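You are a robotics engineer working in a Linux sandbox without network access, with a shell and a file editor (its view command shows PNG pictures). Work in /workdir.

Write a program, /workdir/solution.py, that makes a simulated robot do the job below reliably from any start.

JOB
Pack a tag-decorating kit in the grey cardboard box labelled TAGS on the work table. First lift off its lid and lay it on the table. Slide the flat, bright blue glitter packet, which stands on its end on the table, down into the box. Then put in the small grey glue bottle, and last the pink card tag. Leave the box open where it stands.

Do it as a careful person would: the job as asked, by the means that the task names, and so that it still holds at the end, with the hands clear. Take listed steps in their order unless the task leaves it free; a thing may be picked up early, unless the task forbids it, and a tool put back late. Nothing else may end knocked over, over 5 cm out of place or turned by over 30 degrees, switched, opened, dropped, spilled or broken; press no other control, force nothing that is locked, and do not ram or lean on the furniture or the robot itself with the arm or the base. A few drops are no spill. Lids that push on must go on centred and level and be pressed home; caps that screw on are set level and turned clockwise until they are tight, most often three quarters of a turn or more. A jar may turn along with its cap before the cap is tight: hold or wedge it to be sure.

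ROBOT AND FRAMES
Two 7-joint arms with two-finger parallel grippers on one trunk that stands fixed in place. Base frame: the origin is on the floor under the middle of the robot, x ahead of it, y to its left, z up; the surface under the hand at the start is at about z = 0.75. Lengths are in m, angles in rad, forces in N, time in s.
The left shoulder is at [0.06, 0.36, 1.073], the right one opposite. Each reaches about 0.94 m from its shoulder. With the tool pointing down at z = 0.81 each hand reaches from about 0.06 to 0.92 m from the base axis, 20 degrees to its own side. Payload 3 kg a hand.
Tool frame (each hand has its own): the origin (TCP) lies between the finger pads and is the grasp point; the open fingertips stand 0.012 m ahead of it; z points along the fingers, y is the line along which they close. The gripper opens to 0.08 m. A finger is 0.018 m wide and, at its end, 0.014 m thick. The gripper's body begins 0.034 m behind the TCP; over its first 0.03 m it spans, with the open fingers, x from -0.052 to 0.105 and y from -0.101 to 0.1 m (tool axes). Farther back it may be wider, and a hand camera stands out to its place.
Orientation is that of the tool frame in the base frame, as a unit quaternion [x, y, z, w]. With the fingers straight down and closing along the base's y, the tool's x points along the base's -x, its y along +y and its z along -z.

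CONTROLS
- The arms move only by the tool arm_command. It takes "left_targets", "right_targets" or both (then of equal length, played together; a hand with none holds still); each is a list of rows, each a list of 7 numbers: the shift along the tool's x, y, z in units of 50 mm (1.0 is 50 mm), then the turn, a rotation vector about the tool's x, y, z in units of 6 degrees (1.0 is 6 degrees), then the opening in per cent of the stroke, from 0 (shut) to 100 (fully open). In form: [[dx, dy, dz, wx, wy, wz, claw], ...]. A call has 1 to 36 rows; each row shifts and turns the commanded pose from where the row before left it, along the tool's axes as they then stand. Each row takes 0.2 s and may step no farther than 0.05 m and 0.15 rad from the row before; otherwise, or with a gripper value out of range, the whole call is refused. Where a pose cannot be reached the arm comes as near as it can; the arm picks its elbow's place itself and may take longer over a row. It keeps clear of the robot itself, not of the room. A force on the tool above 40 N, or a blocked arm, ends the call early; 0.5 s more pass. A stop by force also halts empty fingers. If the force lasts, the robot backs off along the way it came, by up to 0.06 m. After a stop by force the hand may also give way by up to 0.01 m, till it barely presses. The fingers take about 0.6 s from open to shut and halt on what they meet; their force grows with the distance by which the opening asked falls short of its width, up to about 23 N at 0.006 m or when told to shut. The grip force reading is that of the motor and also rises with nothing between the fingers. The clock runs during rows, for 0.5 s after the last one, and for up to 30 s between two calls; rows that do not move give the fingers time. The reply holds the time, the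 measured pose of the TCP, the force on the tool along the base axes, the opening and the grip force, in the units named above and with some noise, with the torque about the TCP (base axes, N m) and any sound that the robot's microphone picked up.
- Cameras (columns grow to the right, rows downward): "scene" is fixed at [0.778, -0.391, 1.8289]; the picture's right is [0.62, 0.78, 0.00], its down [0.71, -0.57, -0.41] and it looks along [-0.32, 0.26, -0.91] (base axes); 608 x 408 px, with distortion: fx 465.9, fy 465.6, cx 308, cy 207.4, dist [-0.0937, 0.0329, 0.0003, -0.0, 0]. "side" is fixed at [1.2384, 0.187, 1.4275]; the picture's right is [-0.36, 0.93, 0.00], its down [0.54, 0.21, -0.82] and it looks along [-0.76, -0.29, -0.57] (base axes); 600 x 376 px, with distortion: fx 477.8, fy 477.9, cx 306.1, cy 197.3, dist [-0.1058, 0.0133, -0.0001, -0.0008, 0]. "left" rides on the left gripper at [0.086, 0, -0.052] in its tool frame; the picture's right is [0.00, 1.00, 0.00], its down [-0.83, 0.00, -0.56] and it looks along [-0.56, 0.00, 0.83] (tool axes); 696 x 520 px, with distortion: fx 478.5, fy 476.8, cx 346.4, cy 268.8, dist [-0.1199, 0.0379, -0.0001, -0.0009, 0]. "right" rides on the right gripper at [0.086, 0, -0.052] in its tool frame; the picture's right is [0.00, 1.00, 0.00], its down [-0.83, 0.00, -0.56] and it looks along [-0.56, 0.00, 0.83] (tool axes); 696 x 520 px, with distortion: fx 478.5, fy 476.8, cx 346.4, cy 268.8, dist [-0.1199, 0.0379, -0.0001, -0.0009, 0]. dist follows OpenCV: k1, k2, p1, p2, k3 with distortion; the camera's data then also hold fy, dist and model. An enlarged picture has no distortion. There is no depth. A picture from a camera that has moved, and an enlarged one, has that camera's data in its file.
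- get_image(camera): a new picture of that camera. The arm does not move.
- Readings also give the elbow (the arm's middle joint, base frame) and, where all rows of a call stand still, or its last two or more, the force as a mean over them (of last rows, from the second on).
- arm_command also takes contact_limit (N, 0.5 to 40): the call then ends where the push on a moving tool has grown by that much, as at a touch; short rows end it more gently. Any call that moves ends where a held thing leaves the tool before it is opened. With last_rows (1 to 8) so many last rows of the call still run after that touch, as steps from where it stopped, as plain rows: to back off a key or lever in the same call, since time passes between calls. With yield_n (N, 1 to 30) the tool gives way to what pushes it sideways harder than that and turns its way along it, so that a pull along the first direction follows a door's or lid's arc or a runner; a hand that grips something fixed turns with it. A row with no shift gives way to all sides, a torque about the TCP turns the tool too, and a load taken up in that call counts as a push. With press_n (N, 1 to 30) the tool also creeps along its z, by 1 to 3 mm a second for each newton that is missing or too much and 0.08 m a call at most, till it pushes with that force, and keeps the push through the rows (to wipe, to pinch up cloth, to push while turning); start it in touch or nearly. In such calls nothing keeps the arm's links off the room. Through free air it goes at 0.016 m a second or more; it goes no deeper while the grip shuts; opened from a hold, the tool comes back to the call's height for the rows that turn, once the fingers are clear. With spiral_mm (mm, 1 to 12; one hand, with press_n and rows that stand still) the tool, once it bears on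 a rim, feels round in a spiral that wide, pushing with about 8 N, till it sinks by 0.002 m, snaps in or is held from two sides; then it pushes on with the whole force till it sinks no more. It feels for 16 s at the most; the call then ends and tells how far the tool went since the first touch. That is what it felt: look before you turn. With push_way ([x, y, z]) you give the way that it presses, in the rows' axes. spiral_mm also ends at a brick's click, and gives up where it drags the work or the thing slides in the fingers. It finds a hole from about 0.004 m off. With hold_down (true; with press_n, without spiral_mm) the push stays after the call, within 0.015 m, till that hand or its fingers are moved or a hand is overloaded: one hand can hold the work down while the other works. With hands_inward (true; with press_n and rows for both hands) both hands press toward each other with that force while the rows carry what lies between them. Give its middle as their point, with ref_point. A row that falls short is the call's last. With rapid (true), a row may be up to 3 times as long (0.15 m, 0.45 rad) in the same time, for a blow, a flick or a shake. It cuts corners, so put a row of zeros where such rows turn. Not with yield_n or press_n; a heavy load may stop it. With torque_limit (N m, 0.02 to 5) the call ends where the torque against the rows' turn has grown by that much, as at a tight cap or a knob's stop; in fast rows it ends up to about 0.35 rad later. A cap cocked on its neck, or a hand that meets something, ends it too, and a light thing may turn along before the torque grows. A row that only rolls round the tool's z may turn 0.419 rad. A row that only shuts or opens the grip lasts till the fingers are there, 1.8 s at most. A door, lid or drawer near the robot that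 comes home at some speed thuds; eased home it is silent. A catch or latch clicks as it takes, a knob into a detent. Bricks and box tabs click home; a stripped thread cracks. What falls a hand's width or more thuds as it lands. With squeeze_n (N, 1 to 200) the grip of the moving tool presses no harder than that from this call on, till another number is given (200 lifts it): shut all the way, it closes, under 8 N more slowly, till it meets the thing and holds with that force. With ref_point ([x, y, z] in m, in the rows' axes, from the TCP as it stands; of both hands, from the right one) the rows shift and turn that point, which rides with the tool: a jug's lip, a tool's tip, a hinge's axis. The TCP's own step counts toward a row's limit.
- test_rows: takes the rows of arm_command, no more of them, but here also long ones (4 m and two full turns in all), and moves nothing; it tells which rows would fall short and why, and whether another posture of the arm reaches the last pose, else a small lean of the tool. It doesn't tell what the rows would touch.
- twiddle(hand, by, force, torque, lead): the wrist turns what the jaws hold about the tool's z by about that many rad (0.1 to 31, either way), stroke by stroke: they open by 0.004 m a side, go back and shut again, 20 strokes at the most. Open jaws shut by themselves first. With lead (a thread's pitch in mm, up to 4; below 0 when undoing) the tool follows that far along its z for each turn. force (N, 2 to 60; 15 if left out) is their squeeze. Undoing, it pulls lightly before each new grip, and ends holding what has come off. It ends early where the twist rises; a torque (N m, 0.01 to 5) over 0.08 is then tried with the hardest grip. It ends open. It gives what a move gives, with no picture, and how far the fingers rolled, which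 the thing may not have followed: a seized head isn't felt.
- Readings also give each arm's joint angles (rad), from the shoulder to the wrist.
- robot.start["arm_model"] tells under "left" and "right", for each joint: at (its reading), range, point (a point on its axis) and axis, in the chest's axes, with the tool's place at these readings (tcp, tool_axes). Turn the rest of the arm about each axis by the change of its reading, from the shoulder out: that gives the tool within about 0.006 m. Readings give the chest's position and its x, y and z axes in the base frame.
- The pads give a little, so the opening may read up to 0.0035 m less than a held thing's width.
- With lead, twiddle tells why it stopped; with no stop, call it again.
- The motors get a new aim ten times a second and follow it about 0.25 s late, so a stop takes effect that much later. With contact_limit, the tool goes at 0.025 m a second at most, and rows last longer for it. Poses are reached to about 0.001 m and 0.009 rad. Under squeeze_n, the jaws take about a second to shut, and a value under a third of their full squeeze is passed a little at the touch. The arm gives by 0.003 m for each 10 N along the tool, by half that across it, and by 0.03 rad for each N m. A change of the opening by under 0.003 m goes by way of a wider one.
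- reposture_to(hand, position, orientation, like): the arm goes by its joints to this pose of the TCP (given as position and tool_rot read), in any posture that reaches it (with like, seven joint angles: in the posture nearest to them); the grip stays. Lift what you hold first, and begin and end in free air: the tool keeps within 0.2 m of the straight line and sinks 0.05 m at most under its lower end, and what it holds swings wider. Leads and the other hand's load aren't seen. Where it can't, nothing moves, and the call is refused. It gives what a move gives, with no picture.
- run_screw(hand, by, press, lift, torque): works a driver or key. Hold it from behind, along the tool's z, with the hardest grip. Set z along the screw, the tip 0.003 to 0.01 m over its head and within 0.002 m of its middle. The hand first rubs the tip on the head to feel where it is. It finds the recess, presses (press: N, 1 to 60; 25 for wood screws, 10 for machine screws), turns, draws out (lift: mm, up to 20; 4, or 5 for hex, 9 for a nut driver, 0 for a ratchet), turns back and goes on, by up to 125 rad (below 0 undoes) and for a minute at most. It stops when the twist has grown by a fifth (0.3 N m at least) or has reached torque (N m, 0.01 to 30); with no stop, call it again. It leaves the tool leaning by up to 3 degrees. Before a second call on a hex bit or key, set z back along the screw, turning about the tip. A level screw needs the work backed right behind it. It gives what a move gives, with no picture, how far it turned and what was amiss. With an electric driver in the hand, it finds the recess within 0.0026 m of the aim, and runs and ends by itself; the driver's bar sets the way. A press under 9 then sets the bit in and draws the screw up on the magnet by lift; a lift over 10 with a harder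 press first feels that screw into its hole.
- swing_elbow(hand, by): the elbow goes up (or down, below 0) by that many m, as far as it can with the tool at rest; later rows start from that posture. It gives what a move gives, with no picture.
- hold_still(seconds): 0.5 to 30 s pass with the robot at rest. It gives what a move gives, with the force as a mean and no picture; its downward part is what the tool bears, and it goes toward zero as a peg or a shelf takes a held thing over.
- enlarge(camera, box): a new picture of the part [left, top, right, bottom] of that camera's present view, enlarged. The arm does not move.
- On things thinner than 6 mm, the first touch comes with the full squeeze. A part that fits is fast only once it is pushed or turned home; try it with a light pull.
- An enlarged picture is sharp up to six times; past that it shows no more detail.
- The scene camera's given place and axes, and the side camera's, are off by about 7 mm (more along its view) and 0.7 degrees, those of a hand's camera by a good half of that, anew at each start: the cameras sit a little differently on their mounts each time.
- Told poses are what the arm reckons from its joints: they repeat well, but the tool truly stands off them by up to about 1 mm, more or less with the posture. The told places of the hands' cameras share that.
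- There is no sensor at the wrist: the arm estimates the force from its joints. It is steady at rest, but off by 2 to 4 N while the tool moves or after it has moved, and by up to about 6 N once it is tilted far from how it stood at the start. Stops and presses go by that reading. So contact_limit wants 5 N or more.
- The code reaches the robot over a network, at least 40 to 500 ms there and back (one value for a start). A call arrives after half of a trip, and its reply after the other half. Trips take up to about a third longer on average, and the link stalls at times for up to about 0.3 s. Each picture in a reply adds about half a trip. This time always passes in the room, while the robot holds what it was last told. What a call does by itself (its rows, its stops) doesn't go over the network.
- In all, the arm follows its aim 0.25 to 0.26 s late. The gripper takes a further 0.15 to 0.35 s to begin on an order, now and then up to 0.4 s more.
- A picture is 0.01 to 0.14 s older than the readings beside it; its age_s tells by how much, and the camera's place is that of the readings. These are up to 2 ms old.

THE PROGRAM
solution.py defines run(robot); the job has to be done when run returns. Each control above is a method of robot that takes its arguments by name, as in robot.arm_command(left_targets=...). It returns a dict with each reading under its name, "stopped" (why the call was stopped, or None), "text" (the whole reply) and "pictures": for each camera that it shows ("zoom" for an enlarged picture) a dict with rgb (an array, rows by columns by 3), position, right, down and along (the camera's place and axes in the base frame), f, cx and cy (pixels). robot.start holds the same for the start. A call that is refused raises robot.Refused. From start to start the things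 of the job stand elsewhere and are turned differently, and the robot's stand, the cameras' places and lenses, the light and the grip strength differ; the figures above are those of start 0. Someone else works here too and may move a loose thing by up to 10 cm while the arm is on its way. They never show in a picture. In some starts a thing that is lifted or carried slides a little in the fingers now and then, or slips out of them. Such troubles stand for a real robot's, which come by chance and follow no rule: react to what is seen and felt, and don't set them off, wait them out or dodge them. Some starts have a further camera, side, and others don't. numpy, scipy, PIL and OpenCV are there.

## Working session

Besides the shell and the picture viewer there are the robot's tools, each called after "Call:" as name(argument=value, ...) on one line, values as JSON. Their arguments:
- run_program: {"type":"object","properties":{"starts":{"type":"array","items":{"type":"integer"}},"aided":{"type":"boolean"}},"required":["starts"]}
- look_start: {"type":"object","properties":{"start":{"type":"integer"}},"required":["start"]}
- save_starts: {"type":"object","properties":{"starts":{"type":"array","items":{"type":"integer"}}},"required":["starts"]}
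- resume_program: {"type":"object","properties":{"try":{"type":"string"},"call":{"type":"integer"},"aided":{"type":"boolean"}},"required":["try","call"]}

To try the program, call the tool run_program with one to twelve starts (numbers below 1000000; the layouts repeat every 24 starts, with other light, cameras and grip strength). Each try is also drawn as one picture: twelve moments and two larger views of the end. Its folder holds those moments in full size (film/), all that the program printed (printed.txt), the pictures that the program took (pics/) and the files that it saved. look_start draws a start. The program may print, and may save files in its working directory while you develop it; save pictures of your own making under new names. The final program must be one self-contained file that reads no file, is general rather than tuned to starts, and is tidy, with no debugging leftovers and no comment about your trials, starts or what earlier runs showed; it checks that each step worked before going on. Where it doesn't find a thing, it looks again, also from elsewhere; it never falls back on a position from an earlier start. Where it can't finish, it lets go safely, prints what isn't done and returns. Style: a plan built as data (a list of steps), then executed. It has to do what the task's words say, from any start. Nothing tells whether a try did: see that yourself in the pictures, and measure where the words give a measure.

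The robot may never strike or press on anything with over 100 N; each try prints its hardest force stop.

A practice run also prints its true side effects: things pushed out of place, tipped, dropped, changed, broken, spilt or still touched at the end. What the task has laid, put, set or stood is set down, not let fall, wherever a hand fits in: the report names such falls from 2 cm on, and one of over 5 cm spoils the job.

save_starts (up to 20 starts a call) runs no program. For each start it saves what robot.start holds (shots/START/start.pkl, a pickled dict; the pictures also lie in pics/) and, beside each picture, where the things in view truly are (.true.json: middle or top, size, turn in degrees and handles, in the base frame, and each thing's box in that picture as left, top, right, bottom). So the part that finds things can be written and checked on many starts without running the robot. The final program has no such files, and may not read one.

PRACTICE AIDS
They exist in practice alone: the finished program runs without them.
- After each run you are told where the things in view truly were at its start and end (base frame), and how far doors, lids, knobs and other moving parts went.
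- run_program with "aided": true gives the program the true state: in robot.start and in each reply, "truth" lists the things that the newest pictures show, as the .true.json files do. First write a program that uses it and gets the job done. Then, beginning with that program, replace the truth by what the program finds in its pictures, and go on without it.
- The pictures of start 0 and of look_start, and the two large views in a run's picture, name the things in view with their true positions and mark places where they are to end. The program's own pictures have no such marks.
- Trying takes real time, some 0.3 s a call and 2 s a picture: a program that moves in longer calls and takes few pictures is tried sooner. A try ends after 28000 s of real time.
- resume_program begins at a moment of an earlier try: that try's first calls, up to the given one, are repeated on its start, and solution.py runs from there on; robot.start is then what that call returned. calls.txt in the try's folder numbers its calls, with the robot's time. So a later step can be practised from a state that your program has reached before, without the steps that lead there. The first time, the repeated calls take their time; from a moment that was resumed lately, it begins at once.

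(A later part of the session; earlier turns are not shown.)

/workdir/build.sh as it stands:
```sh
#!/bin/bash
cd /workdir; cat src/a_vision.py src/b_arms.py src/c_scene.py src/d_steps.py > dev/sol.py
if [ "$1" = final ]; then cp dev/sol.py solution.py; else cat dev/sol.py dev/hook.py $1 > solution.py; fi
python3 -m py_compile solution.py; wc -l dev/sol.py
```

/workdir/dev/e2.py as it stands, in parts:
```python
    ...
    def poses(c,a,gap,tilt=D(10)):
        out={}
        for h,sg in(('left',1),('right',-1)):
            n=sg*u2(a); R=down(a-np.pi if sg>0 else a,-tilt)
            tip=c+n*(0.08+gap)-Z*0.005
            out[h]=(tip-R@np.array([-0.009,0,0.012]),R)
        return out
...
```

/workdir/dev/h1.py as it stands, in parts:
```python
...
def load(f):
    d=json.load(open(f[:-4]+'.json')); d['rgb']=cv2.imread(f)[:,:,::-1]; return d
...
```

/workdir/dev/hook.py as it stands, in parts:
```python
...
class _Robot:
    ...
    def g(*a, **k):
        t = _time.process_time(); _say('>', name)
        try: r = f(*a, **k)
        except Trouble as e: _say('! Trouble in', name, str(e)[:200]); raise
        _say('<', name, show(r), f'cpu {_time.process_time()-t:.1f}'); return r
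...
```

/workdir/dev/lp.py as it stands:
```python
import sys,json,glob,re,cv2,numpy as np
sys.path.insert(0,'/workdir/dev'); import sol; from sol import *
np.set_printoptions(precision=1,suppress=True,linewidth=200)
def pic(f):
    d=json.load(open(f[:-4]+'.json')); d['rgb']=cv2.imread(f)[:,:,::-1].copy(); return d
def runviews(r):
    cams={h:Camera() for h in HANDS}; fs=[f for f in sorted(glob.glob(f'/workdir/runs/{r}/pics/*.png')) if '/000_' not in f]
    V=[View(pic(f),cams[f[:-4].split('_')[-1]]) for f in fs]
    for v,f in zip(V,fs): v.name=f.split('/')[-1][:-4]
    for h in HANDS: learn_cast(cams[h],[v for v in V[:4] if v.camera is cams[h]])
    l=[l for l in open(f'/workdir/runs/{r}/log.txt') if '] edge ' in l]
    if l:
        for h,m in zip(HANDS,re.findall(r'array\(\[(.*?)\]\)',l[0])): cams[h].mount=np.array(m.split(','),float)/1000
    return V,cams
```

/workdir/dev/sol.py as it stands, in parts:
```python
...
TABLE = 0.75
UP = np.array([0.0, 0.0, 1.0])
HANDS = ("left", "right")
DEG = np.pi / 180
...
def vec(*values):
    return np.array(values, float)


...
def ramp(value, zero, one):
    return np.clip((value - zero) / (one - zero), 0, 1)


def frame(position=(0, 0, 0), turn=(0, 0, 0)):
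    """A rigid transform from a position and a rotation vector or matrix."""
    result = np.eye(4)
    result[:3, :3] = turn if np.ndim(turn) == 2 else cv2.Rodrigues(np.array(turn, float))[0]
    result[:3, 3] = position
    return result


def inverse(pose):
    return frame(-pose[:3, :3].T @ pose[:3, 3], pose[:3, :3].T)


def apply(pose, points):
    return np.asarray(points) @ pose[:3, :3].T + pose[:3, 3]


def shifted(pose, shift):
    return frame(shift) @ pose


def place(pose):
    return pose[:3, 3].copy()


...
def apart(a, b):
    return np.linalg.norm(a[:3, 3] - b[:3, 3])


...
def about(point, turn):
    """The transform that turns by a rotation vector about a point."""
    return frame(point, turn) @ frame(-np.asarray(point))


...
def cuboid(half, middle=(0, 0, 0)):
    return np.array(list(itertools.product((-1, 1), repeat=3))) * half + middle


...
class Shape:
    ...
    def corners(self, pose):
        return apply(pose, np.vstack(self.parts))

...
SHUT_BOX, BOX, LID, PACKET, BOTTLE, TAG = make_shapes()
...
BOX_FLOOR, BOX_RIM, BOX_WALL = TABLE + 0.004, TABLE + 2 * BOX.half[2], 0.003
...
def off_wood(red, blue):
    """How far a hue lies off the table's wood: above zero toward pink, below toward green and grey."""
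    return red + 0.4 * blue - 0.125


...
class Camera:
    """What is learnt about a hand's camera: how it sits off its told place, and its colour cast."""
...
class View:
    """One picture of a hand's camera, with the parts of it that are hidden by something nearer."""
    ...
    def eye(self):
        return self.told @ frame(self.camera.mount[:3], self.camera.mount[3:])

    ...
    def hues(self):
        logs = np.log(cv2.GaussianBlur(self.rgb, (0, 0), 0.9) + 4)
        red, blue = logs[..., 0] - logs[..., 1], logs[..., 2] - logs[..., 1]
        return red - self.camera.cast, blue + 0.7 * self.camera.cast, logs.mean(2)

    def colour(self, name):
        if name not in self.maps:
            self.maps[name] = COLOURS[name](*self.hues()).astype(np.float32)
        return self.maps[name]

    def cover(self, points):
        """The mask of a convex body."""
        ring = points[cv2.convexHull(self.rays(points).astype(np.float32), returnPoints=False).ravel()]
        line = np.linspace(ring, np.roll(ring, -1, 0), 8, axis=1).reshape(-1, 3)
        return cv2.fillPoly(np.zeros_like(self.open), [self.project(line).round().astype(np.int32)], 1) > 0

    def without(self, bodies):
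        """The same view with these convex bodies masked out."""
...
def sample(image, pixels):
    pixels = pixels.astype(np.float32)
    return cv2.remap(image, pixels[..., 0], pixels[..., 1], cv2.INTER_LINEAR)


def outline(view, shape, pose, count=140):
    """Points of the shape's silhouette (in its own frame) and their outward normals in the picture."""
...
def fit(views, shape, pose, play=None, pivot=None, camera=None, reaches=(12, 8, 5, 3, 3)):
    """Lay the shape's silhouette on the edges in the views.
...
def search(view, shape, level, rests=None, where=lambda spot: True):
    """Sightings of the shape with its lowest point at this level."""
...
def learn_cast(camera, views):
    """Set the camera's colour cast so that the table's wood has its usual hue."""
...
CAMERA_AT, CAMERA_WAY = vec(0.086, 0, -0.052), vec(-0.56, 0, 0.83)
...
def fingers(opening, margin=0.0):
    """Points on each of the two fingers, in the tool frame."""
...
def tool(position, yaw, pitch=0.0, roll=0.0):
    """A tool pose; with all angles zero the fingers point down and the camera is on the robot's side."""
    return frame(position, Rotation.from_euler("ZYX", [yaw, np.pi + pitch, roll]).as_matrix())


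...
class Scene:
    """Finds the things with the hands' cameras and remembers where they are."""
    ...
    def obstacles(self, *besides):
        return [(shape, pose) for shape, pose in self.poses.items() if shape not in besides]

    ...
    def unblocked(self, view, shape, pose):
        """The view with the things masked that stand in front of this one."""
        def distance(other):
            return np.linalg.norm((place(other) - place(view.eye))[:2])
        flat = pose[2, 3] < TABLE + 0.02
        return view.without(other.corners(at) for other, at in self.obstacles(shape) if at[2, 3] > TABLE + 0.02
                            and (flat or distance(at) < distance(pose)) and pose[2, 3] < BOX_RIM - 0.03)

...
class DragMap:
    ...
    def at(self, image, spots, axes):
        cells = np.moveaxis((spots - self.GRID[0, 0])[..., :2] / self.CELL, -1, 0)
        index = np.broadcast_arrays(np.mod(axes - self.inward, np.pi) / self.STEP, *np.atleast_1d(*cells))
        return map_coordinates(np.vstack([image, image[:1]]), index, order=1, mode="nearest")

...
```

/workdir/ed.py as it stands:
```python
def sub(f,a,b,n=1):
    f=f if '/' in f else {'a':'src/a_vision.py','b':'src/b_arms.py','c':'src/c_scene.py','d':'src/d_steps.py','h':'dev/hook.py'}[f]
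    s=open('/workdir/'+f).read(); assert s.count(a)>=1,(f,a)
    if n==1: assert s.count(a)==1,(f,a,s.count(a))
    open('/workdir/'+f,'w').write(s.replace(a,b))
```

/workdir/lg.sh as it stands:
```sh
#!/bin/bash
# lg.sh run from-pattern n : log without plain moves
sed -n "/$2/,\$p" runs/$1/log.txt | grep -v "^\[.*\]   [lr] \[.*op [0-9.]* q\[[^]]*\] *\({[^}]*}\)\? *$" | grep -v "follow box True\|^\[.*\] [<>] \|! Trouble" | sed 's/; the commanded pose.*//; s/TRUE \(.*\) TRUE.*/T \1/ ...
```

View /workdir/pics/a.png

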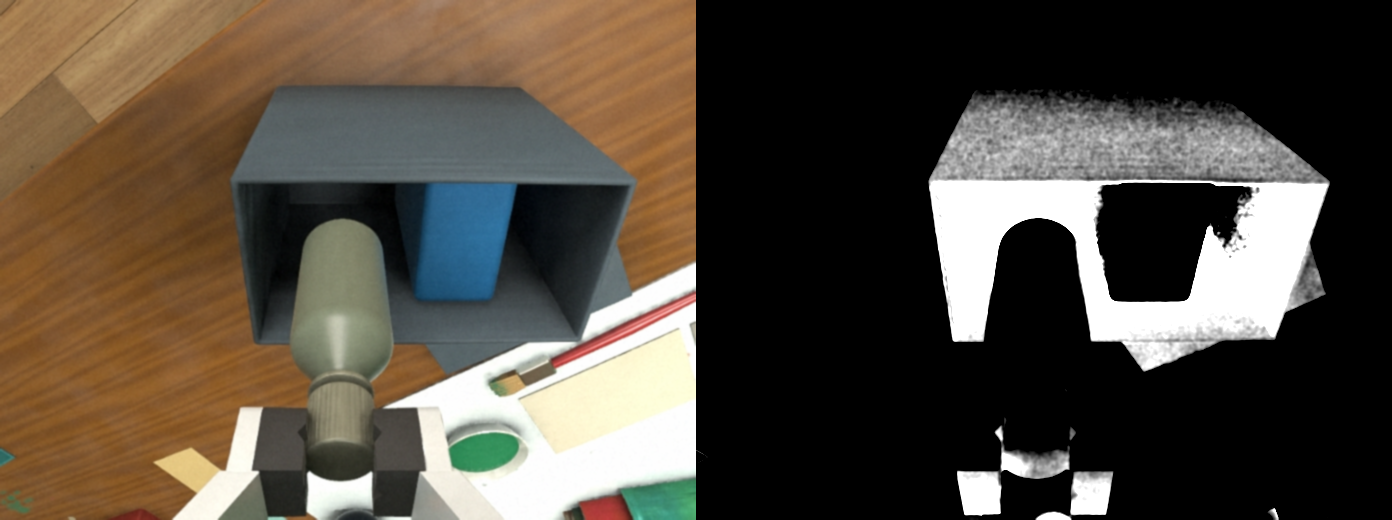

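```bash
cd /workdir && du -sh runs; python3 - <<'E'
import re,glob,collections,numpy as np
D=collections.defaultdict(list)
for f in sorted(glob.glob('runs/0[23]*/log.txt')):
    if int(f[5:8])<26: continue
    for l in open(f):
        m=re.search(r'c(\d+)\] (follow|load) (.*?) (True|False) m([\d.-]+) s([\d.]+)',l)
        if m: D[m[2],m[3]].append((float(m[5]),m[4]=='True',f[5:-8]))
for k,v in sorted(D.items()):
    a=np.array([x[0] for x in v if x[2]!='038_start175']); ok=np.array([x[1] for x in v if x[2]!='038_start175'])
    print(k,len(a),'fail',(~ok).sum(),'pct of ok',np.percentile(a[ok],[1,5,10,25,50]).round(2), 'weak runs', collections.Counter(x[2] for x in v if x[0]<.72).most_common(6))
E
```

```text
3.6G	runs
('follow', 'box') 273 fail 4 pct of ok [0.8  0.84 0.87 0.97 1.  ] weak runs [('038_start175', 36), ('033_start166', 1)]
('follow', 'card tag') 476 fail 12 pct of ok [0.83 0.99 0.99 1.   1.  ] weak runs [('033_start160', 2), ('028_start148', 1), ('032_start152', 1), ('032_start153', 1), ('032_start155', 1), ('033_start164', 1)]
('follow', 'glitter packet') 220 fail 4 pct of ok [0.63 0.68 0.69 0.99 1.  ] weak runs [('027_start121', 13), ('027_start126', 12), ('027_start132', 6)]
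('follow', 'glue bottle') 275 fail 50 pct of ok [0.62 0.66 0.67 0.84 0.97] weak runs [('033_start163', 53), ('033_start164', 31)]
('follow', 'lid') 41 fail 0 pct of ok [0.96 0.99 1.   1.   1.  ] weak runs []
('follow', 'shut box') 117 fail 0 pct of ok [0.78 0.88 0.92 0.96 0.99] weak runs [('027_start132', 1)]
('load', 'card tag') 57 fail 4 pct of ok [0.85 0.92 0.95 0.98 0.99] weak runs [('028_start144', 2), ('037_start160', 2)]
('load', 'glitter packet') 58 fail 1 pct of ok [0.71 0.8  0.85 0.88 0.93] weak runs [('027_start125', 1), ('028_start149', 1), ('038_start175', 1)]
('load', 'glue bottle') 43 fail 3 pct of ok [0.67 0.72 0.74 0.8  0.88] weak runs [('027_start131', 1), ('028_start148', 1), ('032_start155', 1)]
```

```bash
cd /workdir && cat > dev/reg.py <<'E'
"""Collect (picture, shape, pose, masks) cases from logged runs."""
exec(open('/workdir/dev/lp.py').read())
import pickle
SH={s.name:s for s in (SHUT_BOX,BOX,LID,PACKET,BOTTLE,TAG)}
CAM=frame(CAMERA_AT, Rotation.from_matrix(np.column_stack([[0,1,0],[-.83,0,-.56],[-.56,0,.83]])).as_matrix())
cases=[]
for lf in sorted(glob.glob('/workdir/runs/0*/log.txt')):
    r=lf.split('/')[-2]
    if int(r[:3])<26: continue
    L=open(lf).read().splitlines()
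    e=[l for l in L if '] edge ' in l]
    if not e or 'c1]' not in L[0] and 'c2]' not in L[0]: continue
    fs=[f for f in sorted(glob.glob(f'/workdir/runs/{r}/pics/*.png')) if '/000_' not in f]
    calls=[l.split() for l in open(f'/workdir/runs/{r}/calls.txt')]
    gi=[int(c[0]) for c in calls if c[-1]=='get_image']
    if len(gi)!=len(fs) or len(L)<20: continue
    by=dict(zip(gi,fs))
    cams={h:Camera() for h in HANDS}
    V=[View(pic(f),cams[f[:-4].split('_')[-1]]) for f in fs[:4]]
    for h in HANDS: learn_cast(cams[h],[v for v in V if v.camera is cams[h]])
    mounts=dict(zip(HANDS,[np.array(m.split(','),float)/1000 for m in re.findall(r'array\(\[(.*?)\]\)',e[0])]))
    op={'l':.08,'r':.08}; poses={}; held=None; seen=collections=0; n=0
    for l in L:
        m=re.search(r'\]   ([lr]) \[.* op ([\d.]+)',l)
        if m: op[m[1]]=float(m[2]); held=None
        m=re.search(r'c(\d+)\] load (.*?) True .*world \[(.*?)\]',l)
        if m: held=(m[2],np.array(m[3].split(),float)/1000)
        m=re.search(r'c(\d+)\] follow (.*?) (True|False) m([\d.-]+) s([\d.]+) \[(.*?)\] x([\d.-]+) up([\d.-]+)',l)
        if m and (m[3]=='True' or r=='038_start175') and (m[8]=='1.0' or m[2]=='card tag') and 'ASKEW' not in l and int(m[1]) in by:
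            pose=frame(np.array(m[6].split(),float)/1000,UP*float(m[7])*DEG)
            if m[2]=='card tag': pose=pose@frame(turn=(np.pi/2,0,0))
            poses[m[2]]=pose
            if m[2] in('box','lid'): poses.pop('shut box',None)
            f=by[int(m[1])]; h=f[:-4].split('_')[-1]
            if r=='038_start175' and int(m[1])>160: continue
            cases.append(dict(run=r,file=f,shape=m[2],pose=pose,cast=cams[h].cast,mount=mounts[h],opening=op[h[0]],held=held,poses=dict(poses),m=float(m[4]),s=float(m[5])))
pickle.dump(cases,open('/workdir/dev/cases.pkl','wb')); print(len(cases),len({c['run'] for c in cases}))
E
python3 dev/reg.py
cat > dev/reg2.py <<'E'
exec(open('/workdir/dev/lp.py').read())
import pickle,collections
SH={s.name:s for s in (SHUT_BOX,BOX,LID,PACKET,BOTTLE,TAG)}
CAM=frame(CAMERA_AT, Rotation.from_matrix(np.column_stack([[0,1,0],[-.83,0,-.56],[-.56,0,.83]])).as_matrix())
CASES=pickle.load(open('/workdir/dev/cases.pkl','rb'))
def view_of(c,unblock=True):
    cam=Camera(); cam.cast=c['cast']; cam.mount=c['mount']; v=View(pic(c['file']),cam); T=v.told@inverse(CAM)
    v=v.without(apply(T,f) for f in fingers(c['opening'],.003))
    if c['held']: v=v.without([apply(frame(c['held'][1],T[:3,:3]@tool((0,0,0),np.pi/2*0)[:3,:3]),cuboid(vec(SH[c['held'][0]].half[0],*SH[c['held'][0]].half[1:])+.002))])
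    sc=Scene(None,None); sc.poses={SH[k]:p for k,p in c['poses'].items() if not (c['held'] and k==c['held'][0])}
    return sc.unblocked(v,SH[c['shape']],c['pose']) if unblock else v
E
cat > dev/reg3.py <<'E'
exec(open('/workdir/dev/reg2.py').read())
# hue samples just inside / outside of each outline
out=collections.defaultdict(list)
for c in CASES:
    sh=SH[c['shape']]; v=view_of(c); p,px,n=outline(v,sh,c['pose'])
    if len(p)<20: continue
    H=[h.astype('f4') for h in v.hues()]
    ok=np.all([sample(v.open,(px+k*n)[:,None])[:,0]>.99 for k in (-5,0,5)],0)
    if ok.sum()<10: continue
    out[c['shape']].append((c['run'],np.array([[sample(h,(px+k*n)[ok][:,None])[:,0] for h in H] for k in (-3.5,3.5)]).transpose(2,0,1)))
pickle.dump(dict(out),open('/workdir/dev/hues.pkl','wb'))
E
time python3 dev/reg3.py
```

```text
605 40
real	0m18.144s
user	0m16.737s
sys	0m0.757s
```

```bash
cd /workdir && cat > dev/reg4.py <<'E'
exec(open('/workdir/dev/lp.py').read())
import pickle
D=pickle.load(open('/workdir/dev/hues.pkl','rb'))
tiles=[]
for names,col in ((('box','shut box','lid'),'grey'),(('glitter packet',),'blue'),(('glue bottle',),'olive'),(('card tag',),'pink')):
    A=np.vstack([a for n in names for _,a in D[n]]); i,o=A[:,0],A[:,1]
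    def plot(fx,fy,rx,ry,lab):
        im=np.zeros((330,460,3),'f4')
        for ch,s in ((1,i),(2,o)):
            h=np.histogram2d(fy(s),fx(s),bins=(110,153),range=(ry,rx))[0][::-1]
            im[...,ch]=cv2.resize(np.clip(np.log1p(h)/np.log1p(30),0,1),(460,330),interpolation=0)
        im=(im*255).astype('u1')
        for t in np.arange(-1,7,.1 if rx[1]-rx[0]<1.5 else .2):
            x=int((t-rx[0])/(rx[1]-rx[0])*460)
            if 0<x<460: cv2.line(im,(x,0),(x,330),(90,40,40),1); cv2.putText(im,f'{t:.1f}',(x-10,325),0,.3,(255,255,255))
        for t in np.arange(-1,7,.1 if ry[1]-ry[0]<1.5 else .5):
            y=330-int((t-ry[0])/(ry[1]-ry[0])*330)
            if 0<y<330: cv2.line(im,(0,y),(460,y),(90,40,40),1); cv2.putText(im,f'{t:.1f}',(0,y),0,.3,(255,255,255))
        cv2.putText(im,lab,(40,14),0,.45,(255,255,0)); return im
    tiles.append(np.hstack([plot(lambda s:s[:,0],lambda s:s[:,1],(-.7,.7),(-.7,.6),col+' x red y blue'),plot(lambda s:s[:,1]-s[:,0],lambda s:s[:,2],(-1.2,1.2),(2,5.7),'x blue-red y light'),plot(lambda s:off_wood(s[:,0],s[:,1]),lambda s:s[:,2],(-.7,.5),(2,5.7),'x offwood y light')]))
cv2.imwrite('pics/a.png',np.vstack(tiles))
E
python3 dev/reg4.py
```

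```text
(no output)
```

View /workdir/pics/a.png

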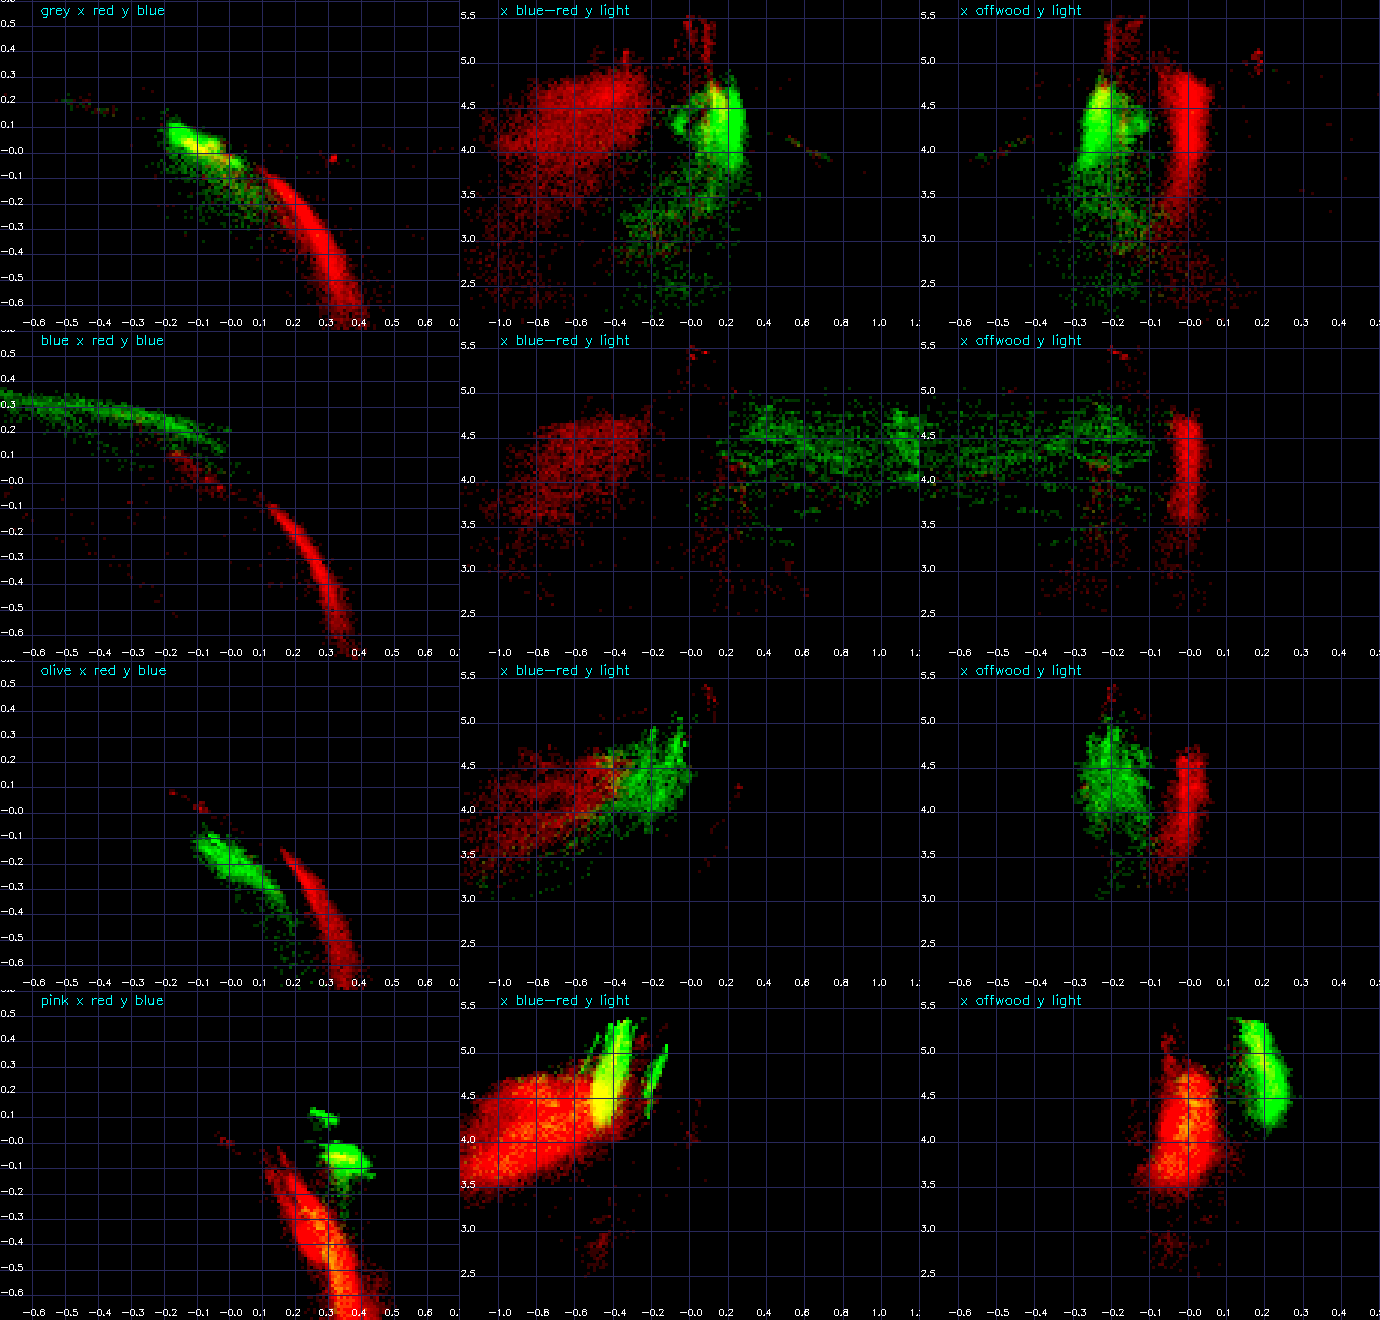

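```bash
cd /workdir && cat > dev/reg5.py <<'E'
exec(open('/workdir/dev/reg2.py').read())
R=collections.defaultdict(lambda:collections.defaultdict(list))
for c in CASES:
    sh=SH[c['shape']]
    if sh is BOX: continue
    v=view_of(c); m=np.any([v.cover(apply(c['pose'],p)) for p in sh.parts],0); m=(cv2.erode(np.uint8(m),np.ones((7,7)))>0)&(v.open>.99)
    if m.sum()<300: continue
    r,b,l=v.hues()
    R[sh.name][c['run']].append(((v.colour(sh.colour)[m]>.55).mean(),np.median(r[m]),np.median(b[m]),np.median(l[m]),c['cast']))
np.set_printoptions(precision=2)
for k,d in R.items():
    print(k)
    rows=sorted((min(v),run) for run,v in d.items())
    for r,run in rows[:5]: print('   ',run,np.array(r))
    if k=='card tag': print([(run,int(run.split('t')[-1])%24,round(float(np.median([x[2] for x in v])),2)) for run,v in d.items() if np.median([x[2] for x in v])>0])
E
python3 dev/reg5.py
```

```text
card tag
    033_start164 [ 0.93  0.35 -0.07  4.53 -0.07]
    038_start175 [ 0.98  0.4  -0.12  5.01 -0.01]
    038_start174 [ 1.    0.34 -0.03  4.9  -0.02]
    032_start157 [ 1.    0.34 -0.03  5.01 -0.  ]
    028_start151 [ 1.    0.35 -0.04  5.04 -0.03]
[('028_start148', 4, 0.1)]
shut box
    038_start172 [ 0.97 -0.12 -0.06  3.43 -0.01]
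    038_start174 [ 0.98 -0.16  0.09  3.02 -0.02]
    038_start171 [ 1.   -0.14  0.01  3.45 -0.02]
    038_start173 [ 1.   -0.14  0.03  3.67 -0.08]
    038_start175 [ 1.   -0.05 -0.03  3.7  -0.01]
glitter packet
    038_start172 [ 0.85 -0.84  0.34  4.41 -0.01]
    038_start168 [ 0.87 -0.88  0.38  4.46 -0.02]
    038_start170 [ 0.92 -0.91  0.37  4.47 -0.04]
    038_start173 [ 0.93 -0.92  0.38  4.6  -0.08]
    038_start171 [ 0.96 -0.88  0.37  4.6  -0.02]
glue bottle
    038_start173 [ 0.97 -0.05 -0.12  4.45  0.03]
    038_start175 [ 1.    0.09 -0.38  3.88 -0.01]
    038_start170 [ 1.   -0.05 -0.14  4.43 -0.05]
    038_start172 [ 1.   -0.03 -0.18  4.42 -0.01]
    038_start168 [ 1.   -0.03 -0.17  4.36 -0.02]
lid
    038_start175 [ 1.   -0.12  0.03  4.3  -0.01]
    038_start168 [ 1.   -0.17  0.07  4.12 -0.02]
    038_start173 [ 1.   -0.17  0.09  4.27  0.03]
    038_start169 [ 1.   -0.17  0.08  4.28 -0.01]
    038_start170 [ 1.   -0.16  0.06  4.01 -0.05]
```

```bash
cd /workdir && grep -n -B12 -A10 "TROUBLE the left hand fell short" runs/038_start175/log.txt | cut -c1-210; ./lg.sh 038_start170 'edge' 80 | grep -v "follow card tag True"
```

```text
234-[ 494.0 c197]   l [662.5 437.6 879. ] [ 0.1 -0.  -0.3] err [-0.1 -0.2  0. ] 0.4 F [-1.1  1.   0.2] op 0.046 q[ 2.1 -2.1 -0.8] {'contact_limit': 12}  
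235-[ 494.0 c198] follow glue bottle True m1.00 s1.00 [662.1 437.8 792.5] x-90.5 up1.0 moved 0.5 
236-[ 495.2 c199]   l [661.9 437.9 879. ] [-0.9 -0.   0.3] err [-0.2 -0.   0. ] 0.3 F [-0.9  0.8  1.1] op 0.046 q[ 2.1 -2.1 -0.8]   
237-[ 496.2 c200]   l [661.9 437.9 879. ] [-0.3 -0.   0.3] err [-0.4  0.1  0. ] 0.4 F [-1.1  0.3  0. ] op 0.046 q[ 2.1 -2.1 -0.8]   
238-[ 499.6 c201]   l [662.8 437.8 837.1] [-0.3 -0.   0.3] err [ 0.6 -0.   0.1] 0.3 F [-0.8  0.9  0.6] op 0.046 q[ 2.1 -2.2 -0.9] {'contact_limit': 8}  
239-[ 501.5 c202]   l [662.7 437.6 836.9] [-0.3 -0.3  0.1] err [ 0.5 -0.2 -0.1] 0.4 F [-1.   0.7  2.1] op 0.014 q[ 2.1 -2.2 -0.9]   
240-[ 503.1 c203]   l [662.3 437.9 867.1] [-0.3 -0.3  0.1] err [-0.   0.1  0.1] 0.3 F [-2.   0.9 -0.4] op 0.014 q[ 2.1 -2.1 -0.9]   
241-[ 505.2 c204]   l [ 662.5  437.5 1030.3] [-0.3  0.2  0. ] err [ 0.2 -0.3  0.3] 0.3 F [ 0.6  1.2 -1.1] op 0.014 q[ 1.9 -1.8 -0.6]   
242-[ 505.2 c204] < fetch left cpu 0.5
243-[ 505.2 c204] > stow
244-[ 509.7 c205]   l [ 560.7  -72.7 1030.2] [-27.2  -0.3   0.2] err [15.8 74.7 38.2] 4.1 F [-2.   1.   0.8] op 0.014 q[ 2.9 -1.6 -1.2]   
245-[ 509.7 c205] ! Trouble in stow the left hand fell short of its goal
246:[ 509.7 c205] TROUBLE the left hand fell short of its goal
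247-[ 509.7 c205] > set_down
248-[ 513.0 c207]   l [580.9  79.  921. ] [-59.8   0.2  -0. ] err [0.6 1.5 1. ] 0.2 F [-1.5  1.3  0. ] op 0.014 q[ 2.4 -1.6 -1.3]   
249-[ 515.5 c208]   l [579.9  78.  877.4] [-59.8   0.1   0.1] err [-0.4  0.5  0.4] 0.2 F [-0.9  0.6  0. ] op 0.014 q[ 2.4 -1.7 -1.4] {'contact_limit': 12}  
250-[ 515.5 c209] load glue bottle True m0.99 s0.63 in hand [ 0.  -0.  44.4] lean [-0.  0.] world [579.8  78.  833. ] 
251-[ 517.1 c210]   l [580.3  78.  852.6] [-59.8   0.2  -0. ] err [-0.1  0.5  0.7] 0.2 F [-1.2  0.8  0.3] op 0.014 q[ 2.5 -1.7 -1.4]   
252-[ 519.2 c211]   l [580.   78.3 836.9] [-59.8   0.1   0.1] err [-0.3  0.7  4.6] 0.1 F [-0.9 -0.6  1.4] op 0.014 q[ 2.5 -1.7 -1.5] {'contact_limit': 5} stopped in row 7 (left hand): touch [0.25, -0.05, 0.09]
253-[ 520.8 c212]   l [580.   78.3 836.9] [-59.8   0.1   0.1] err [0. 0. 0.] 0.0 F [-1.8 -0.8  1.1] op 0.0361 q[ 2.5 -1.7 -1.5]   
254-[ 523.2 c213]   l [580.2  78.3 907. ] [-59.8   0.1   0.1] err [0.1 0.1 0.1] 0.0 F [-0.5  0.4 -0.4] op 0.0361 q[ 2.4 -1.6 -1.4]   
255-[ 523.2 c213] < set_down  cpu 0.3
256-[ 525.4 c214]   l [ 580.8   78.2 1030.2] [-59.8   0.2  -0. ] err [ 0.7 -0.   0.2] 0.1 F [0.1 1.4 0.5] op 0.0361 q[ 2.4 -1.4 -1.2]   
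[  70.0 c30] edge 0.41000000000000014 0.0 [array([ 2.7, -3.1,  1.7, -0. ,  1.5,  0.2]), array([ 3.2, -1.7,  4.3, -3.5,  1.7,  1.2])]
[  83.4 c37] follow shut box True m0.96 s0.86 [635.6  15.1 820. ] x83.6 up1.0 moved 0.2 
[  86.9 c40] follow shut box True m0.99 s0.51 [635.5  15.  820. ] x83.5 up1.0 moved 0.1 
[ 123.0 c55] follow lid True m1.00 s1.00 [529.8 261.1 761. ] x59.7 up1.0 moved 1.1 
[ 129.8 c58] follow glitter packet True m1.00 s1.00 [ 571.7 -329.8  805.5] x93.9 up1.0 moved 0.3 
[ 136.8 c62] follow glitter packet True m1.00 s1.00 [ 571.5 -330.4  805.5] x93.7 up1.0 moved 0.7 
[ 147.7 c67]   r [ 570.8 -330.1 1030.4] [93.8  0.1 -0.1] err [-0.4  0.6  0.4] 0.1 F [-0.9 -0.2  1.8] op 0.0 q[ 0.3 -0.2 -0. ]  stopped in row 6 (right hand): the held thi
[ 147.7 c67] TROUBLE stopped in row 6 (right hand): the held thing left the tool
[ 163.7 c76] follow glitter packet True m1.00 s1.00 [ 480.4 -335.1  770. ] x93.6 up0.0 moved 0.9 
[ 165.1 c78] follow glitter packet True m1.00 s1.00 [ 480.4 -335.1  770. ] x93.6 up0.0 moved 0.1 
[ 174.2 c82] follow glitter packet True m1.00 s0.81 [ 479.8 -334.8  770. ] x93.6 up0.0 moved 0.7 
[ 192.8 c90] load glitter packet True m1.00 s0.58 in hand [24.8  0.1 30.4] lean [-45.  -0.] world [ 650.3 -319.3  845.3] 
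[ 197.0 c92]   r [ 646.4 -319.6  844.4] [  0.1 -44.9   0.1] err [0.3 0.5 3.8] 0.1 F [-1.1  0.2  1.6] op 0.0709 q[-1.   1.  -2.4] {'contact_limit': 5} stopped in row 7 (ri
[ 204.3 c96] follow glitter packet True m1.00 s1.00 [ 650.8 -320.5  805.5] x90.0 up1.0 moved 1.0 
[ 211.4 c100] follow glitter packet True m1.00 s1.00 [ 650.7 -320.6  805.5] x90.0 up1.0 moved 0.2 
[ 226.2 c107] load glitter packet True m1.00 s0.52 in hand [-0.   0.  48.5] lean [0. 0.] world [632.4  -7.2 961.6] 
[ 237.5 c111]   r [633.3  -4.9 859.9] [-5.8 -0.2 -0.4] err [0.3 0.4 5. ] 0.2 F [ 0.1 -0.2  2.2] op 0.0396 q[-0.2  1.  -0.9] {'contact_limit': 6} stopped in row 14 (right 
[ 245.6 c116] inside glitter packet True 10955  
[ 249.1 c118] follow glue bottle True m1.00 s1.00 [ 440.9 -199.2  792.5] x-8.6 up1.0 moved 0.3 
[ 253.7 c120]    REPOSTURE right [-0.082, -0.208, -0.382, 2.03, -0.079, 1.306, -0.435] None
[ 267.4 c124] follow glue bottle True m1.00 s1.00 [ 441.7 -197.6  792.5] x-8.2 up1.0 moved 1.7 
[ 275.7 c128]   l [ 442.4 -197.1  866.7] [-38.4  -0.    0.1] err [ 0.2  0.3 -0.2] 0.1 F [1.7 1.4 0.4] op 0.0 q[ 1.  0. -0.]  stopped in row 5 (left hand): the held thing 
[ 275.7 c128] TROUBLE stopped in row 5 (left hand): the held thing left the tool
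[ 296.7 c138] follow glue bottle True m1.00 s1.00 [ 442.  -197.3  792.5] x-9.9 up1.0 moved 1.5 
[ 298.2 c140] follow glue bottle True m1.00 s1.00 [ 442.1 -197.3  792.5] x-10.2 up1.0 moved 0.1 
[ 311.7 c145] follow glue bottle True m1.00 s1.00 [ 442.4 -195.8  792.5] x-10.6 up1.0 moved 1.5 
[ 320.4 c149]   l [ 441.6 -195.9  867.2] [-25.9   0.   -0. ] err [-0.1 -0.  -0.1] 0.1 F [ 0.1  0.5 -0.3] op 0.0 q[ 1. -0.  0.]  stopped in row 5 (left hand): the held thi
[ 320.4 c149] TROUBLE stopped in row 5 (left hand): the held thing left the tool
[ 341.2 c159] follow glue bottle True m1.00 s1.00 [ 443.5 -193.5  792.5] x1.6 up1.0 moved 1.6 
[ 342.6 c161] follow glue bottle True m1.00 s1.00 [ 443.5 -193.6  792.5] x2.1 up1.0 moved 0.1 
[ 356.2 c166] follow glue bottle True m1.00 s1.00 [ 444.  -191.9  792.5] x2.3 up1.0 moved 1.8 
[ 370.9 c174] load glue bottle True m0.73 s0.70 in hand [ 0.   0.  47.9] lean [-0. -0.] world [658.3  45.2 944.3] 
[ 373.0 c176] load glue bottle True m0.79 s0.69 in hand [-0.   0.1 47.6] lean [ 0. -0.] world [658.   46.7 947.3] 
[ 383.5 c178]   l [657.2  46.2 855.7] [-6.2 -0.2 -0.5] err [ 0.6 -0.3  2.2] 0.6 F [2.7 0.5 5.6] op 0.0146 q[ 0.6 -0.2  0.1] {'contact_limit': 6} stopped in row 14 (left h
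[ 398.7 c184] inside glue bottle True 607  
[ 423.7 c193]   l [491.3  69.4 763.1] [-22.1  -0.2  -0.2] err [-0.3  0.2  7. ] 0.2 F [2.5 0.1 1.8] op 0.0155 q[ 0.7 -0.1  0.1] {'contact_limit': 5} stopped in row 5 (left
[ 454.5 c202]   r [463.8 -38.  763.2] [37.6  0.   0.4] err [-0.3  0.2  6.6] 0.2 F [-1.1 -0.6  1.8] op 0.016 q[ 0.4  0.2 -0.3] {'contact_limit': 5} stopped in row 4 (right
[ 475.1 c210]   r [ 483.5 -110.7  763.2] [38.1  0.1 -0. ] err [-0.5  0.   7.1] 0.2 F [-0.5 -0.6  1.4] op 0.0159 q[ 0.3  0.2 -0.3] {'contact_limit': 5} stopped in row 4 (r
[ 494.9 c218]   r [ 484.5 -121.3  762.9] [129.1   0.1   0. ] err [0.2 0.4 6.1] 0.3 F [-0.2 -1.6  2.5] op 0.0676 q[ 0.3  0.1 -0.2] {'contact_limit': 5} stopped in row 5 (r
[ 515.4 c226]   r [ 482.3 -132.2  763.4] [94.9 -0.1 -0.2] err [0.8 0.  7.1] 0.2 F [ 0.  -0.8  1.8] op 0.0676 q[ 0.4  0.  -0.1] {'contact_limit': 5} stopped in row 4 (righ
[ 535.3 c234]   r [ 489.9 -116.8  763.2] [ 4.5 -0.2 -0.3] err [0.4 0.2 7.3] 0.4 F [-0.1 -0.3  1.1] op 0.0163 q[ 0.4  0.1 -0.2] {'contact_limit': 5} stopped in row 4 (righ
[ 570.3 c249]   l [ 391.4 -103.7  795.2] [-85.4   0.1 -56. ] err [-0.9  0.5 -8.5] 0.1 F [1.2 0.2 1.1] op 0.0023 q[ 1.5 -0.3 -1.5]  stopped in row 6 (left hand): the held 
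[ 577.9 c253]    SOUND 0.0002], [0.0, 1.0, -0.0002], [0.0002, 0.0002, 1.0]] heard: thud stopped in row 10 (left hand): the held thing left the tool
[ 580.7 c253]   l [ 543.   -40.2 1035.3] [-42.5  -0.1   0.3] err [-57.  -55.4  -4.7] 42.5 F [1.3 0.7 0.3] op 0.0 q[ 0.8 -0.2  0.1]  stopped in row 10 (left hand): the hel
[ 580.7 c253] TROUBLE stopped in row 10 (left hand): the held thing left the tool
[ 617.9 c271]   r [497.2 -58.9 763.2] [27.9  0.   0.1] err [ 0.2 -0.3  6.8] 0.2 F [ 0.3 -0.4  2.5] op 0.0 q[ 0.4  0.1 -0.2] {'contact_limit': 5} stopped in row 5 (right h
[ 637.2 c279]   r [497.6 -67.  763.1] [-1.8  0.2  0. ] err [-0.   0.8  6.9] 0.3 F [ 0.4 -1.2  2.4] op 0.016 q[ 0.4  0.2 -0.2] {'contact_limit': 5} stopped in row 5 (right
[ 656.0 c287]   r [491.7 -96.4 763.1] [-1.7 -0.1 -0. ] err [0.6 0.5 6.5] 0.2 F [-1.1  0.   2.4] op 0.016 q[ 0.4  0.1 -0.2] {'contact_limit': 5} stopped in row 4 (right ha
[ 675.0 c295]   r [449.9 -98.2 763.2] [-1.3 -0.1 -0.3] err [0.7 0.2 6.8] 0.2 F [ 1.  -1.4  1.6] op 0.016 q[ 0.4  0.1 -0.2] {'contact_limit': 5} stopped in row 5 (right ha
[ 707.8 c310]   l [390.4 -99.2 798.3] [-91.2   0.1 -55.7] err [ 0.1 -0.5 -5.4] 0.4 F [-0.2  0.6  5.7] op 0.0006 q[ 1.6 -0.5 -1.6]  stopped in row 6 (left hand): the held 
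[ 724.4 c316] load card tag True m0.88 s0.87 in hand [-0.   0.  51.2] lean [-0. -0.] world [601.3  14.6 987.6] 
[ 743.0 c321]   l [635.1  51.2 856.2] [-96.3   0.1   0.1] err [0.5 0.1 2.2] 0.1 F [1.4 2.2 2.4] op 0.0 q[ 0.7 -0.2  0.1] {'contact_limit': 6} stopped in row 14 (left hand
[ 752.4 c326] inside card tag True 5258  
```

```bash
cd /workdir && cat > dev/reg6.py <<'E'
exec(open('/workdir/dev/reg2.py').read())
rng=np.random.default_rng(0); R=collections.defaultdict(list)
for c in CASES:
    sh=SH[c['shape']]; d=rng.normal(0,1,3)
    if sh is TAG and rng.random()<.7: continue
    v=view_of(c); g=about(place(c['pose']),UP*d[2]*.01)@shifted(c['pose'],vec(*d[:2],0)*.001)
    s=max((fit([v],sh,g@f) for f in ([np.eye(4),frame(turn=(np.pi,0,0))] if sh is TAG else [np.eye(4)])),key=lambda s:s.match)
    R[sh.name].append((s.match,s.seen,apart(s.pose,c['pose'])*1000,c['file'].split('runs/')[1]))
np.set_printoptions(precision=2)
for k,v in R.items():
    a=np.array([x[:3] for x in v]); print(k,len(a),'match',np.percentile(a[:,0],[0,1,5,25]),'seen',np.percentile(a[:,1],[0,5]),'err',np.percentile(a[:,2],[50,95,100]),[(round(x[0],2),x[3]) for x in sorted(v)[:2]])
E
python3 dev/reg6.py
python3 - <<'E'
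from ed import sub
sub('a','''    if shape.colour == "blue":  # its glossy sides turn grey at a grazing view
        own = np.minimum(own + 0.5 * sample(view.colour("grey"), line), 1)
''','''    if shape.colour in ("blue", "grey"):  # upright faces lose their hue as they mirror the table
        own = np.minimum(own + 0.5 * sample(view.colour("dull"), line), 1)
''')
sub('a','''    "olive": lambda''','''    "dull": lambda red, blue, light: ramp(off_wood(red, blue), -0.06, -0.11) * ramp(light, 5.05, 4.85),
    "olive": lambda''')
sub('a','ramp(abs(blue), 0.17, 0.11)','ramp(abs(blue), 0.21, 0.15)')
sub('c','''        """The view with the things masked that stand in front of this one."""
        def distance(other):
            return np.linalg.norm((place(other) - place(view.eye))[:2])
        flat = pose[2, 3] < TABLE + 0.02
        return view.without(other.corners(at) for other, at in self.obstacles(shape) if at[2, 3] > TABLE + 0.02
                            and (flat or distance(at) < distance(pose)) and pose[2, 3] < BOX_RIM - 0.03)
''','''        """The view with the things masked that stand in front of this one or have its colour."""
        def in_front(other):
            nearer = np.linalg.norm((place(other) - place(view.eye))[:2]) < distance
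            return other[2, 3] > TABLE + 0.02 and pose[2, 3] < BOX_RIM - 0.03 and (nearer or pose[2, 3] < TABLE + 0.02)
        distance = np.linalg.norm((place(pose) - place(view.eye))[:2])
        return view.without(other.corners(at) for other, at in self.obstacles(shape)
                            if in_front(at) or other.colour == shape.colour)
''')
E
./build.sh; python3 dev/reg6.py
```

```text
card tag 139 match [0.   0.   0.99 1.  ] seen [0.   0.58] err [0.06 0.14 1.79] [(np.float64(0.0), '028_start150/pics/060_right.png'), (np.float64(0.0), '033_start162/pics/061_right.png')]
shut box 24 match [0.87 0.87 0.88 0.94] seen [0.12 0.49] err [0.56 1.48 1.94] [(np.float64(0.87), '038_start172/pics/048_right.png'), (np.float64(0.87), '038_start172/pics/051_right.png')]
glitter packet 30 match [0.   0.   0.45 1.  ] seen [0.   0.45] err [0.07 0.58 1.5 ] [(np.float64(0.0), '038_start175/pics/061_right.png'), (np.float64(0.0), '038_start169/pics/063_right.png')]
glue bottle 39 match [0.   0.   0.86 0.98] seen [0.   0.46] err [0.08 1.95 2.31] [(np.float64(0.0), '038_start171/pics/061_right.png'), (np.float64(0.0), '038_start173/pics/062_right.png')]
box 69 match [0.   0.   0.45 0.8 ] seen [0.   0.56] err [0.07 1.48 2.8 ] [(np.float64(0.0), '038_start170/pics/062_right.png'), (np.float64(0.0), '038_start168/pics/062_right.png')]
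lid 8 match [0.99 0.99 1.   1.  ] seen [1. 1.] err [0.06 0.13 0.14] [(np.float64(0.99), '038_start175/pics/071_right.png'), (np.float64(1.0), '038_start169/pics/072_left.png')]
1909 dev/sol.py
card tag 139 match [0.   0.   0.99 1.  ] seen [0.   0.58] err [0.06 0.16 1.79] [(np.float64(0.0), '028_start150/pics/060_right.png'), (np.float64(0.0), '033_start162/pics/061_right.png')]
shut box 24 match [0.81 0.82 0.86 0.93] seen [0.12 0.49] err [0.57 1.48 1.96] [(np.float64(0.81), '038_start172/pics/048_right.png'), (np.float64(0.86), '038_start171/pics/048_right.png')]
glitter packet 30 match [0.   0.   0.41 0.99] seen [0.   0.45] err [0.07 0.58 1.5 ] [(np.float64(0.0), '038_start175/pics/061_right.png'), (np.float64(0.0), '038_start169/pics/063_right.png')]
glue bottle 39 match [0.   0.   0.86 0.98] seen [0.   0.46] err [0.08 1.95 2.31] [(np.float64(0.0), '038_start171/pics/061_right.png'), (np.float64(0.0), '038_start173/pics/062_right.png')]
box 69 match [0.   0.   0.8  0.96] seen [0.   0.56] err [0.07 0.95 2.8 ] [(np.float64(0.0), '038_start170/pics/062_right.png'), (np.float64(0.0), '038_start168/pics/062_right.png')]
lid 8 match [1. 1. 1. 1.] seen [1. 1.] err [0.07 0.12 0.12] [(np.float64(1.0), '038_start171/pics/070_left.png'), (np.float64(1.0), '038_start169/pics/072_left.png')]
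```

```bash
cd /workdir && grep -m2 "follow box" runs/033_start165/log.txt; sed -i "s/m\[8\]=='1.0'/float(m[8])>.95/" dev/reg.py; python3 dev/reg.py; sed -i 's/if sh is TAG and rng.random()<.7: continue/if sh is TAG and rng.random()<.9: continue/; s/    R\[sh.name\].append/    if s.seen>.2: R[sh.name].append/' dev/reg6.py; python3 dev/reg6.py; cp dev/sol.py /tmp/new_sol.py; cat src_bak_033/*.py > dev/sol.py; echo OLD; python3 dev/reg6.py; cp /tmp/new_sol.py dev/sol.py
```

```text
[ 190.1 c91] follow box True m1.00 s0.78 [ 558.2 -146.5  820. ] x122.7 up1 moved 1.0 TRUE [ 559. -146.  820.] 122.0 tilt 0
[ 207.4 c98] follow box True m1.00 s1.00 [ 558.3 -145.9  820. ] x122.7 up1 moved 0.5 TRUE [ 559. -146.  820.] 122.0 tilt 0
1241 40
shut box 117 match [0.79 0.82 0.86 0.96] seen [0.38 0.49] err [0.35 1.28 1.95] [(np.float64(0.79), '032_start156/pics/047_right.png'), (np.float64(0.82), '038_start172/pics/048_right.png')]
glitter packet 153 match [0.78 0.79 0.9  0.99] seen [0.94 1.  ] err [0.05 0.11 2.12] [(np.float64(0.78), '028_start150/pics/078_right.png'), (np.float64(0.79), '027_start131/pics/074_right.png')]
glue bottle 172 match [0.62 0.63 0.67 0.96] seen [0.5  0.78] err [0.07 0.61 3.22] [(np.float64(0.62), '033_start164/pics/127_right.png'), (np.float64(0.62), '033_start164/pics/188_right.png')]
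lid 40 match [0.97 0.98 1.   1.  ] seen [1. 1.] err [0.06 0.12 0.15] [(np.float64(0.97), '033_start162/pics/071_left.png'), (np.float64(0.99), '028_start148/pics/072_left.png')]
box 278 match [0.66 0.79 0.83 0.97] seen [0.46 0.67] err [0.05 0.27 1.54] [(np.float64(0.66), '027_start125/pics/135_right.png'), (np.float64(0.79), '027_start123/pics/220_right.png')]
card tag 38 match [0.99 0.99 1.   1.  ] seen [0.67 0.7 ] err [0.06 0.11 0.13] [(np.float64(0.99), '032_start157/pics/168_left.png'), (np.float64(1.0), '028_start147/pics/269_left.png')]
OLD
shut box 117 match [0.84 0.86 0.91 0.97] seen [0.38 0.49] err [0.37 1.27 1.93] [(np.float64(0.84), '028_start148/pics/048_right.png'), (np.float64(0.86), '033_start166/pics/048_right.png')]
glitter packet 153 match [0.81 0.83 0.93 1.  ] seen [0.94 1.  ] err [0.05 0.11 2.37] [(np.float64(0.81), '032_start155/pics/075_right.png'), (np.float64(0.81), '032_start155/pics/037_right.png')]
glue bottle 172 match [0.62 0.63 0.67 0.96] seen [0.5  0.78] err [0.07 0.61 3.22] [(np.float64(0.62), '033_start164/pics/127_right.png'), (np.float64(0.62), '033_start164/pics/188_right.png')]
lid 40 match [0.94 0.95 0.99 1.  ] seen [1. 1.] err [0.05 0.11 0.16] [(np.float64(0.94), '028_start148/pics/072_left.png'), (np.float64(0.97), '033_start162/pics/071_left.png')]
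box 278 match [0.46 0.46 0.8  0.95] seen [0.46 0.69] err [0.05 0.19 2.25] [(np.float64(0.46), '038_start175/pics/135_left.png'), (np.float64(0.46), '038_start175/pics/142_left.png')]
card tag 38 match [0.99 0.99 0.99 1.  ] seen [0.67 0.7 ] err [0.06 0.11 0.12] [(np.float64(0.99), '032_start157/pics/168_left.png'), (np.float64(0.99), '032_start155/pics/171_right.png')]
```

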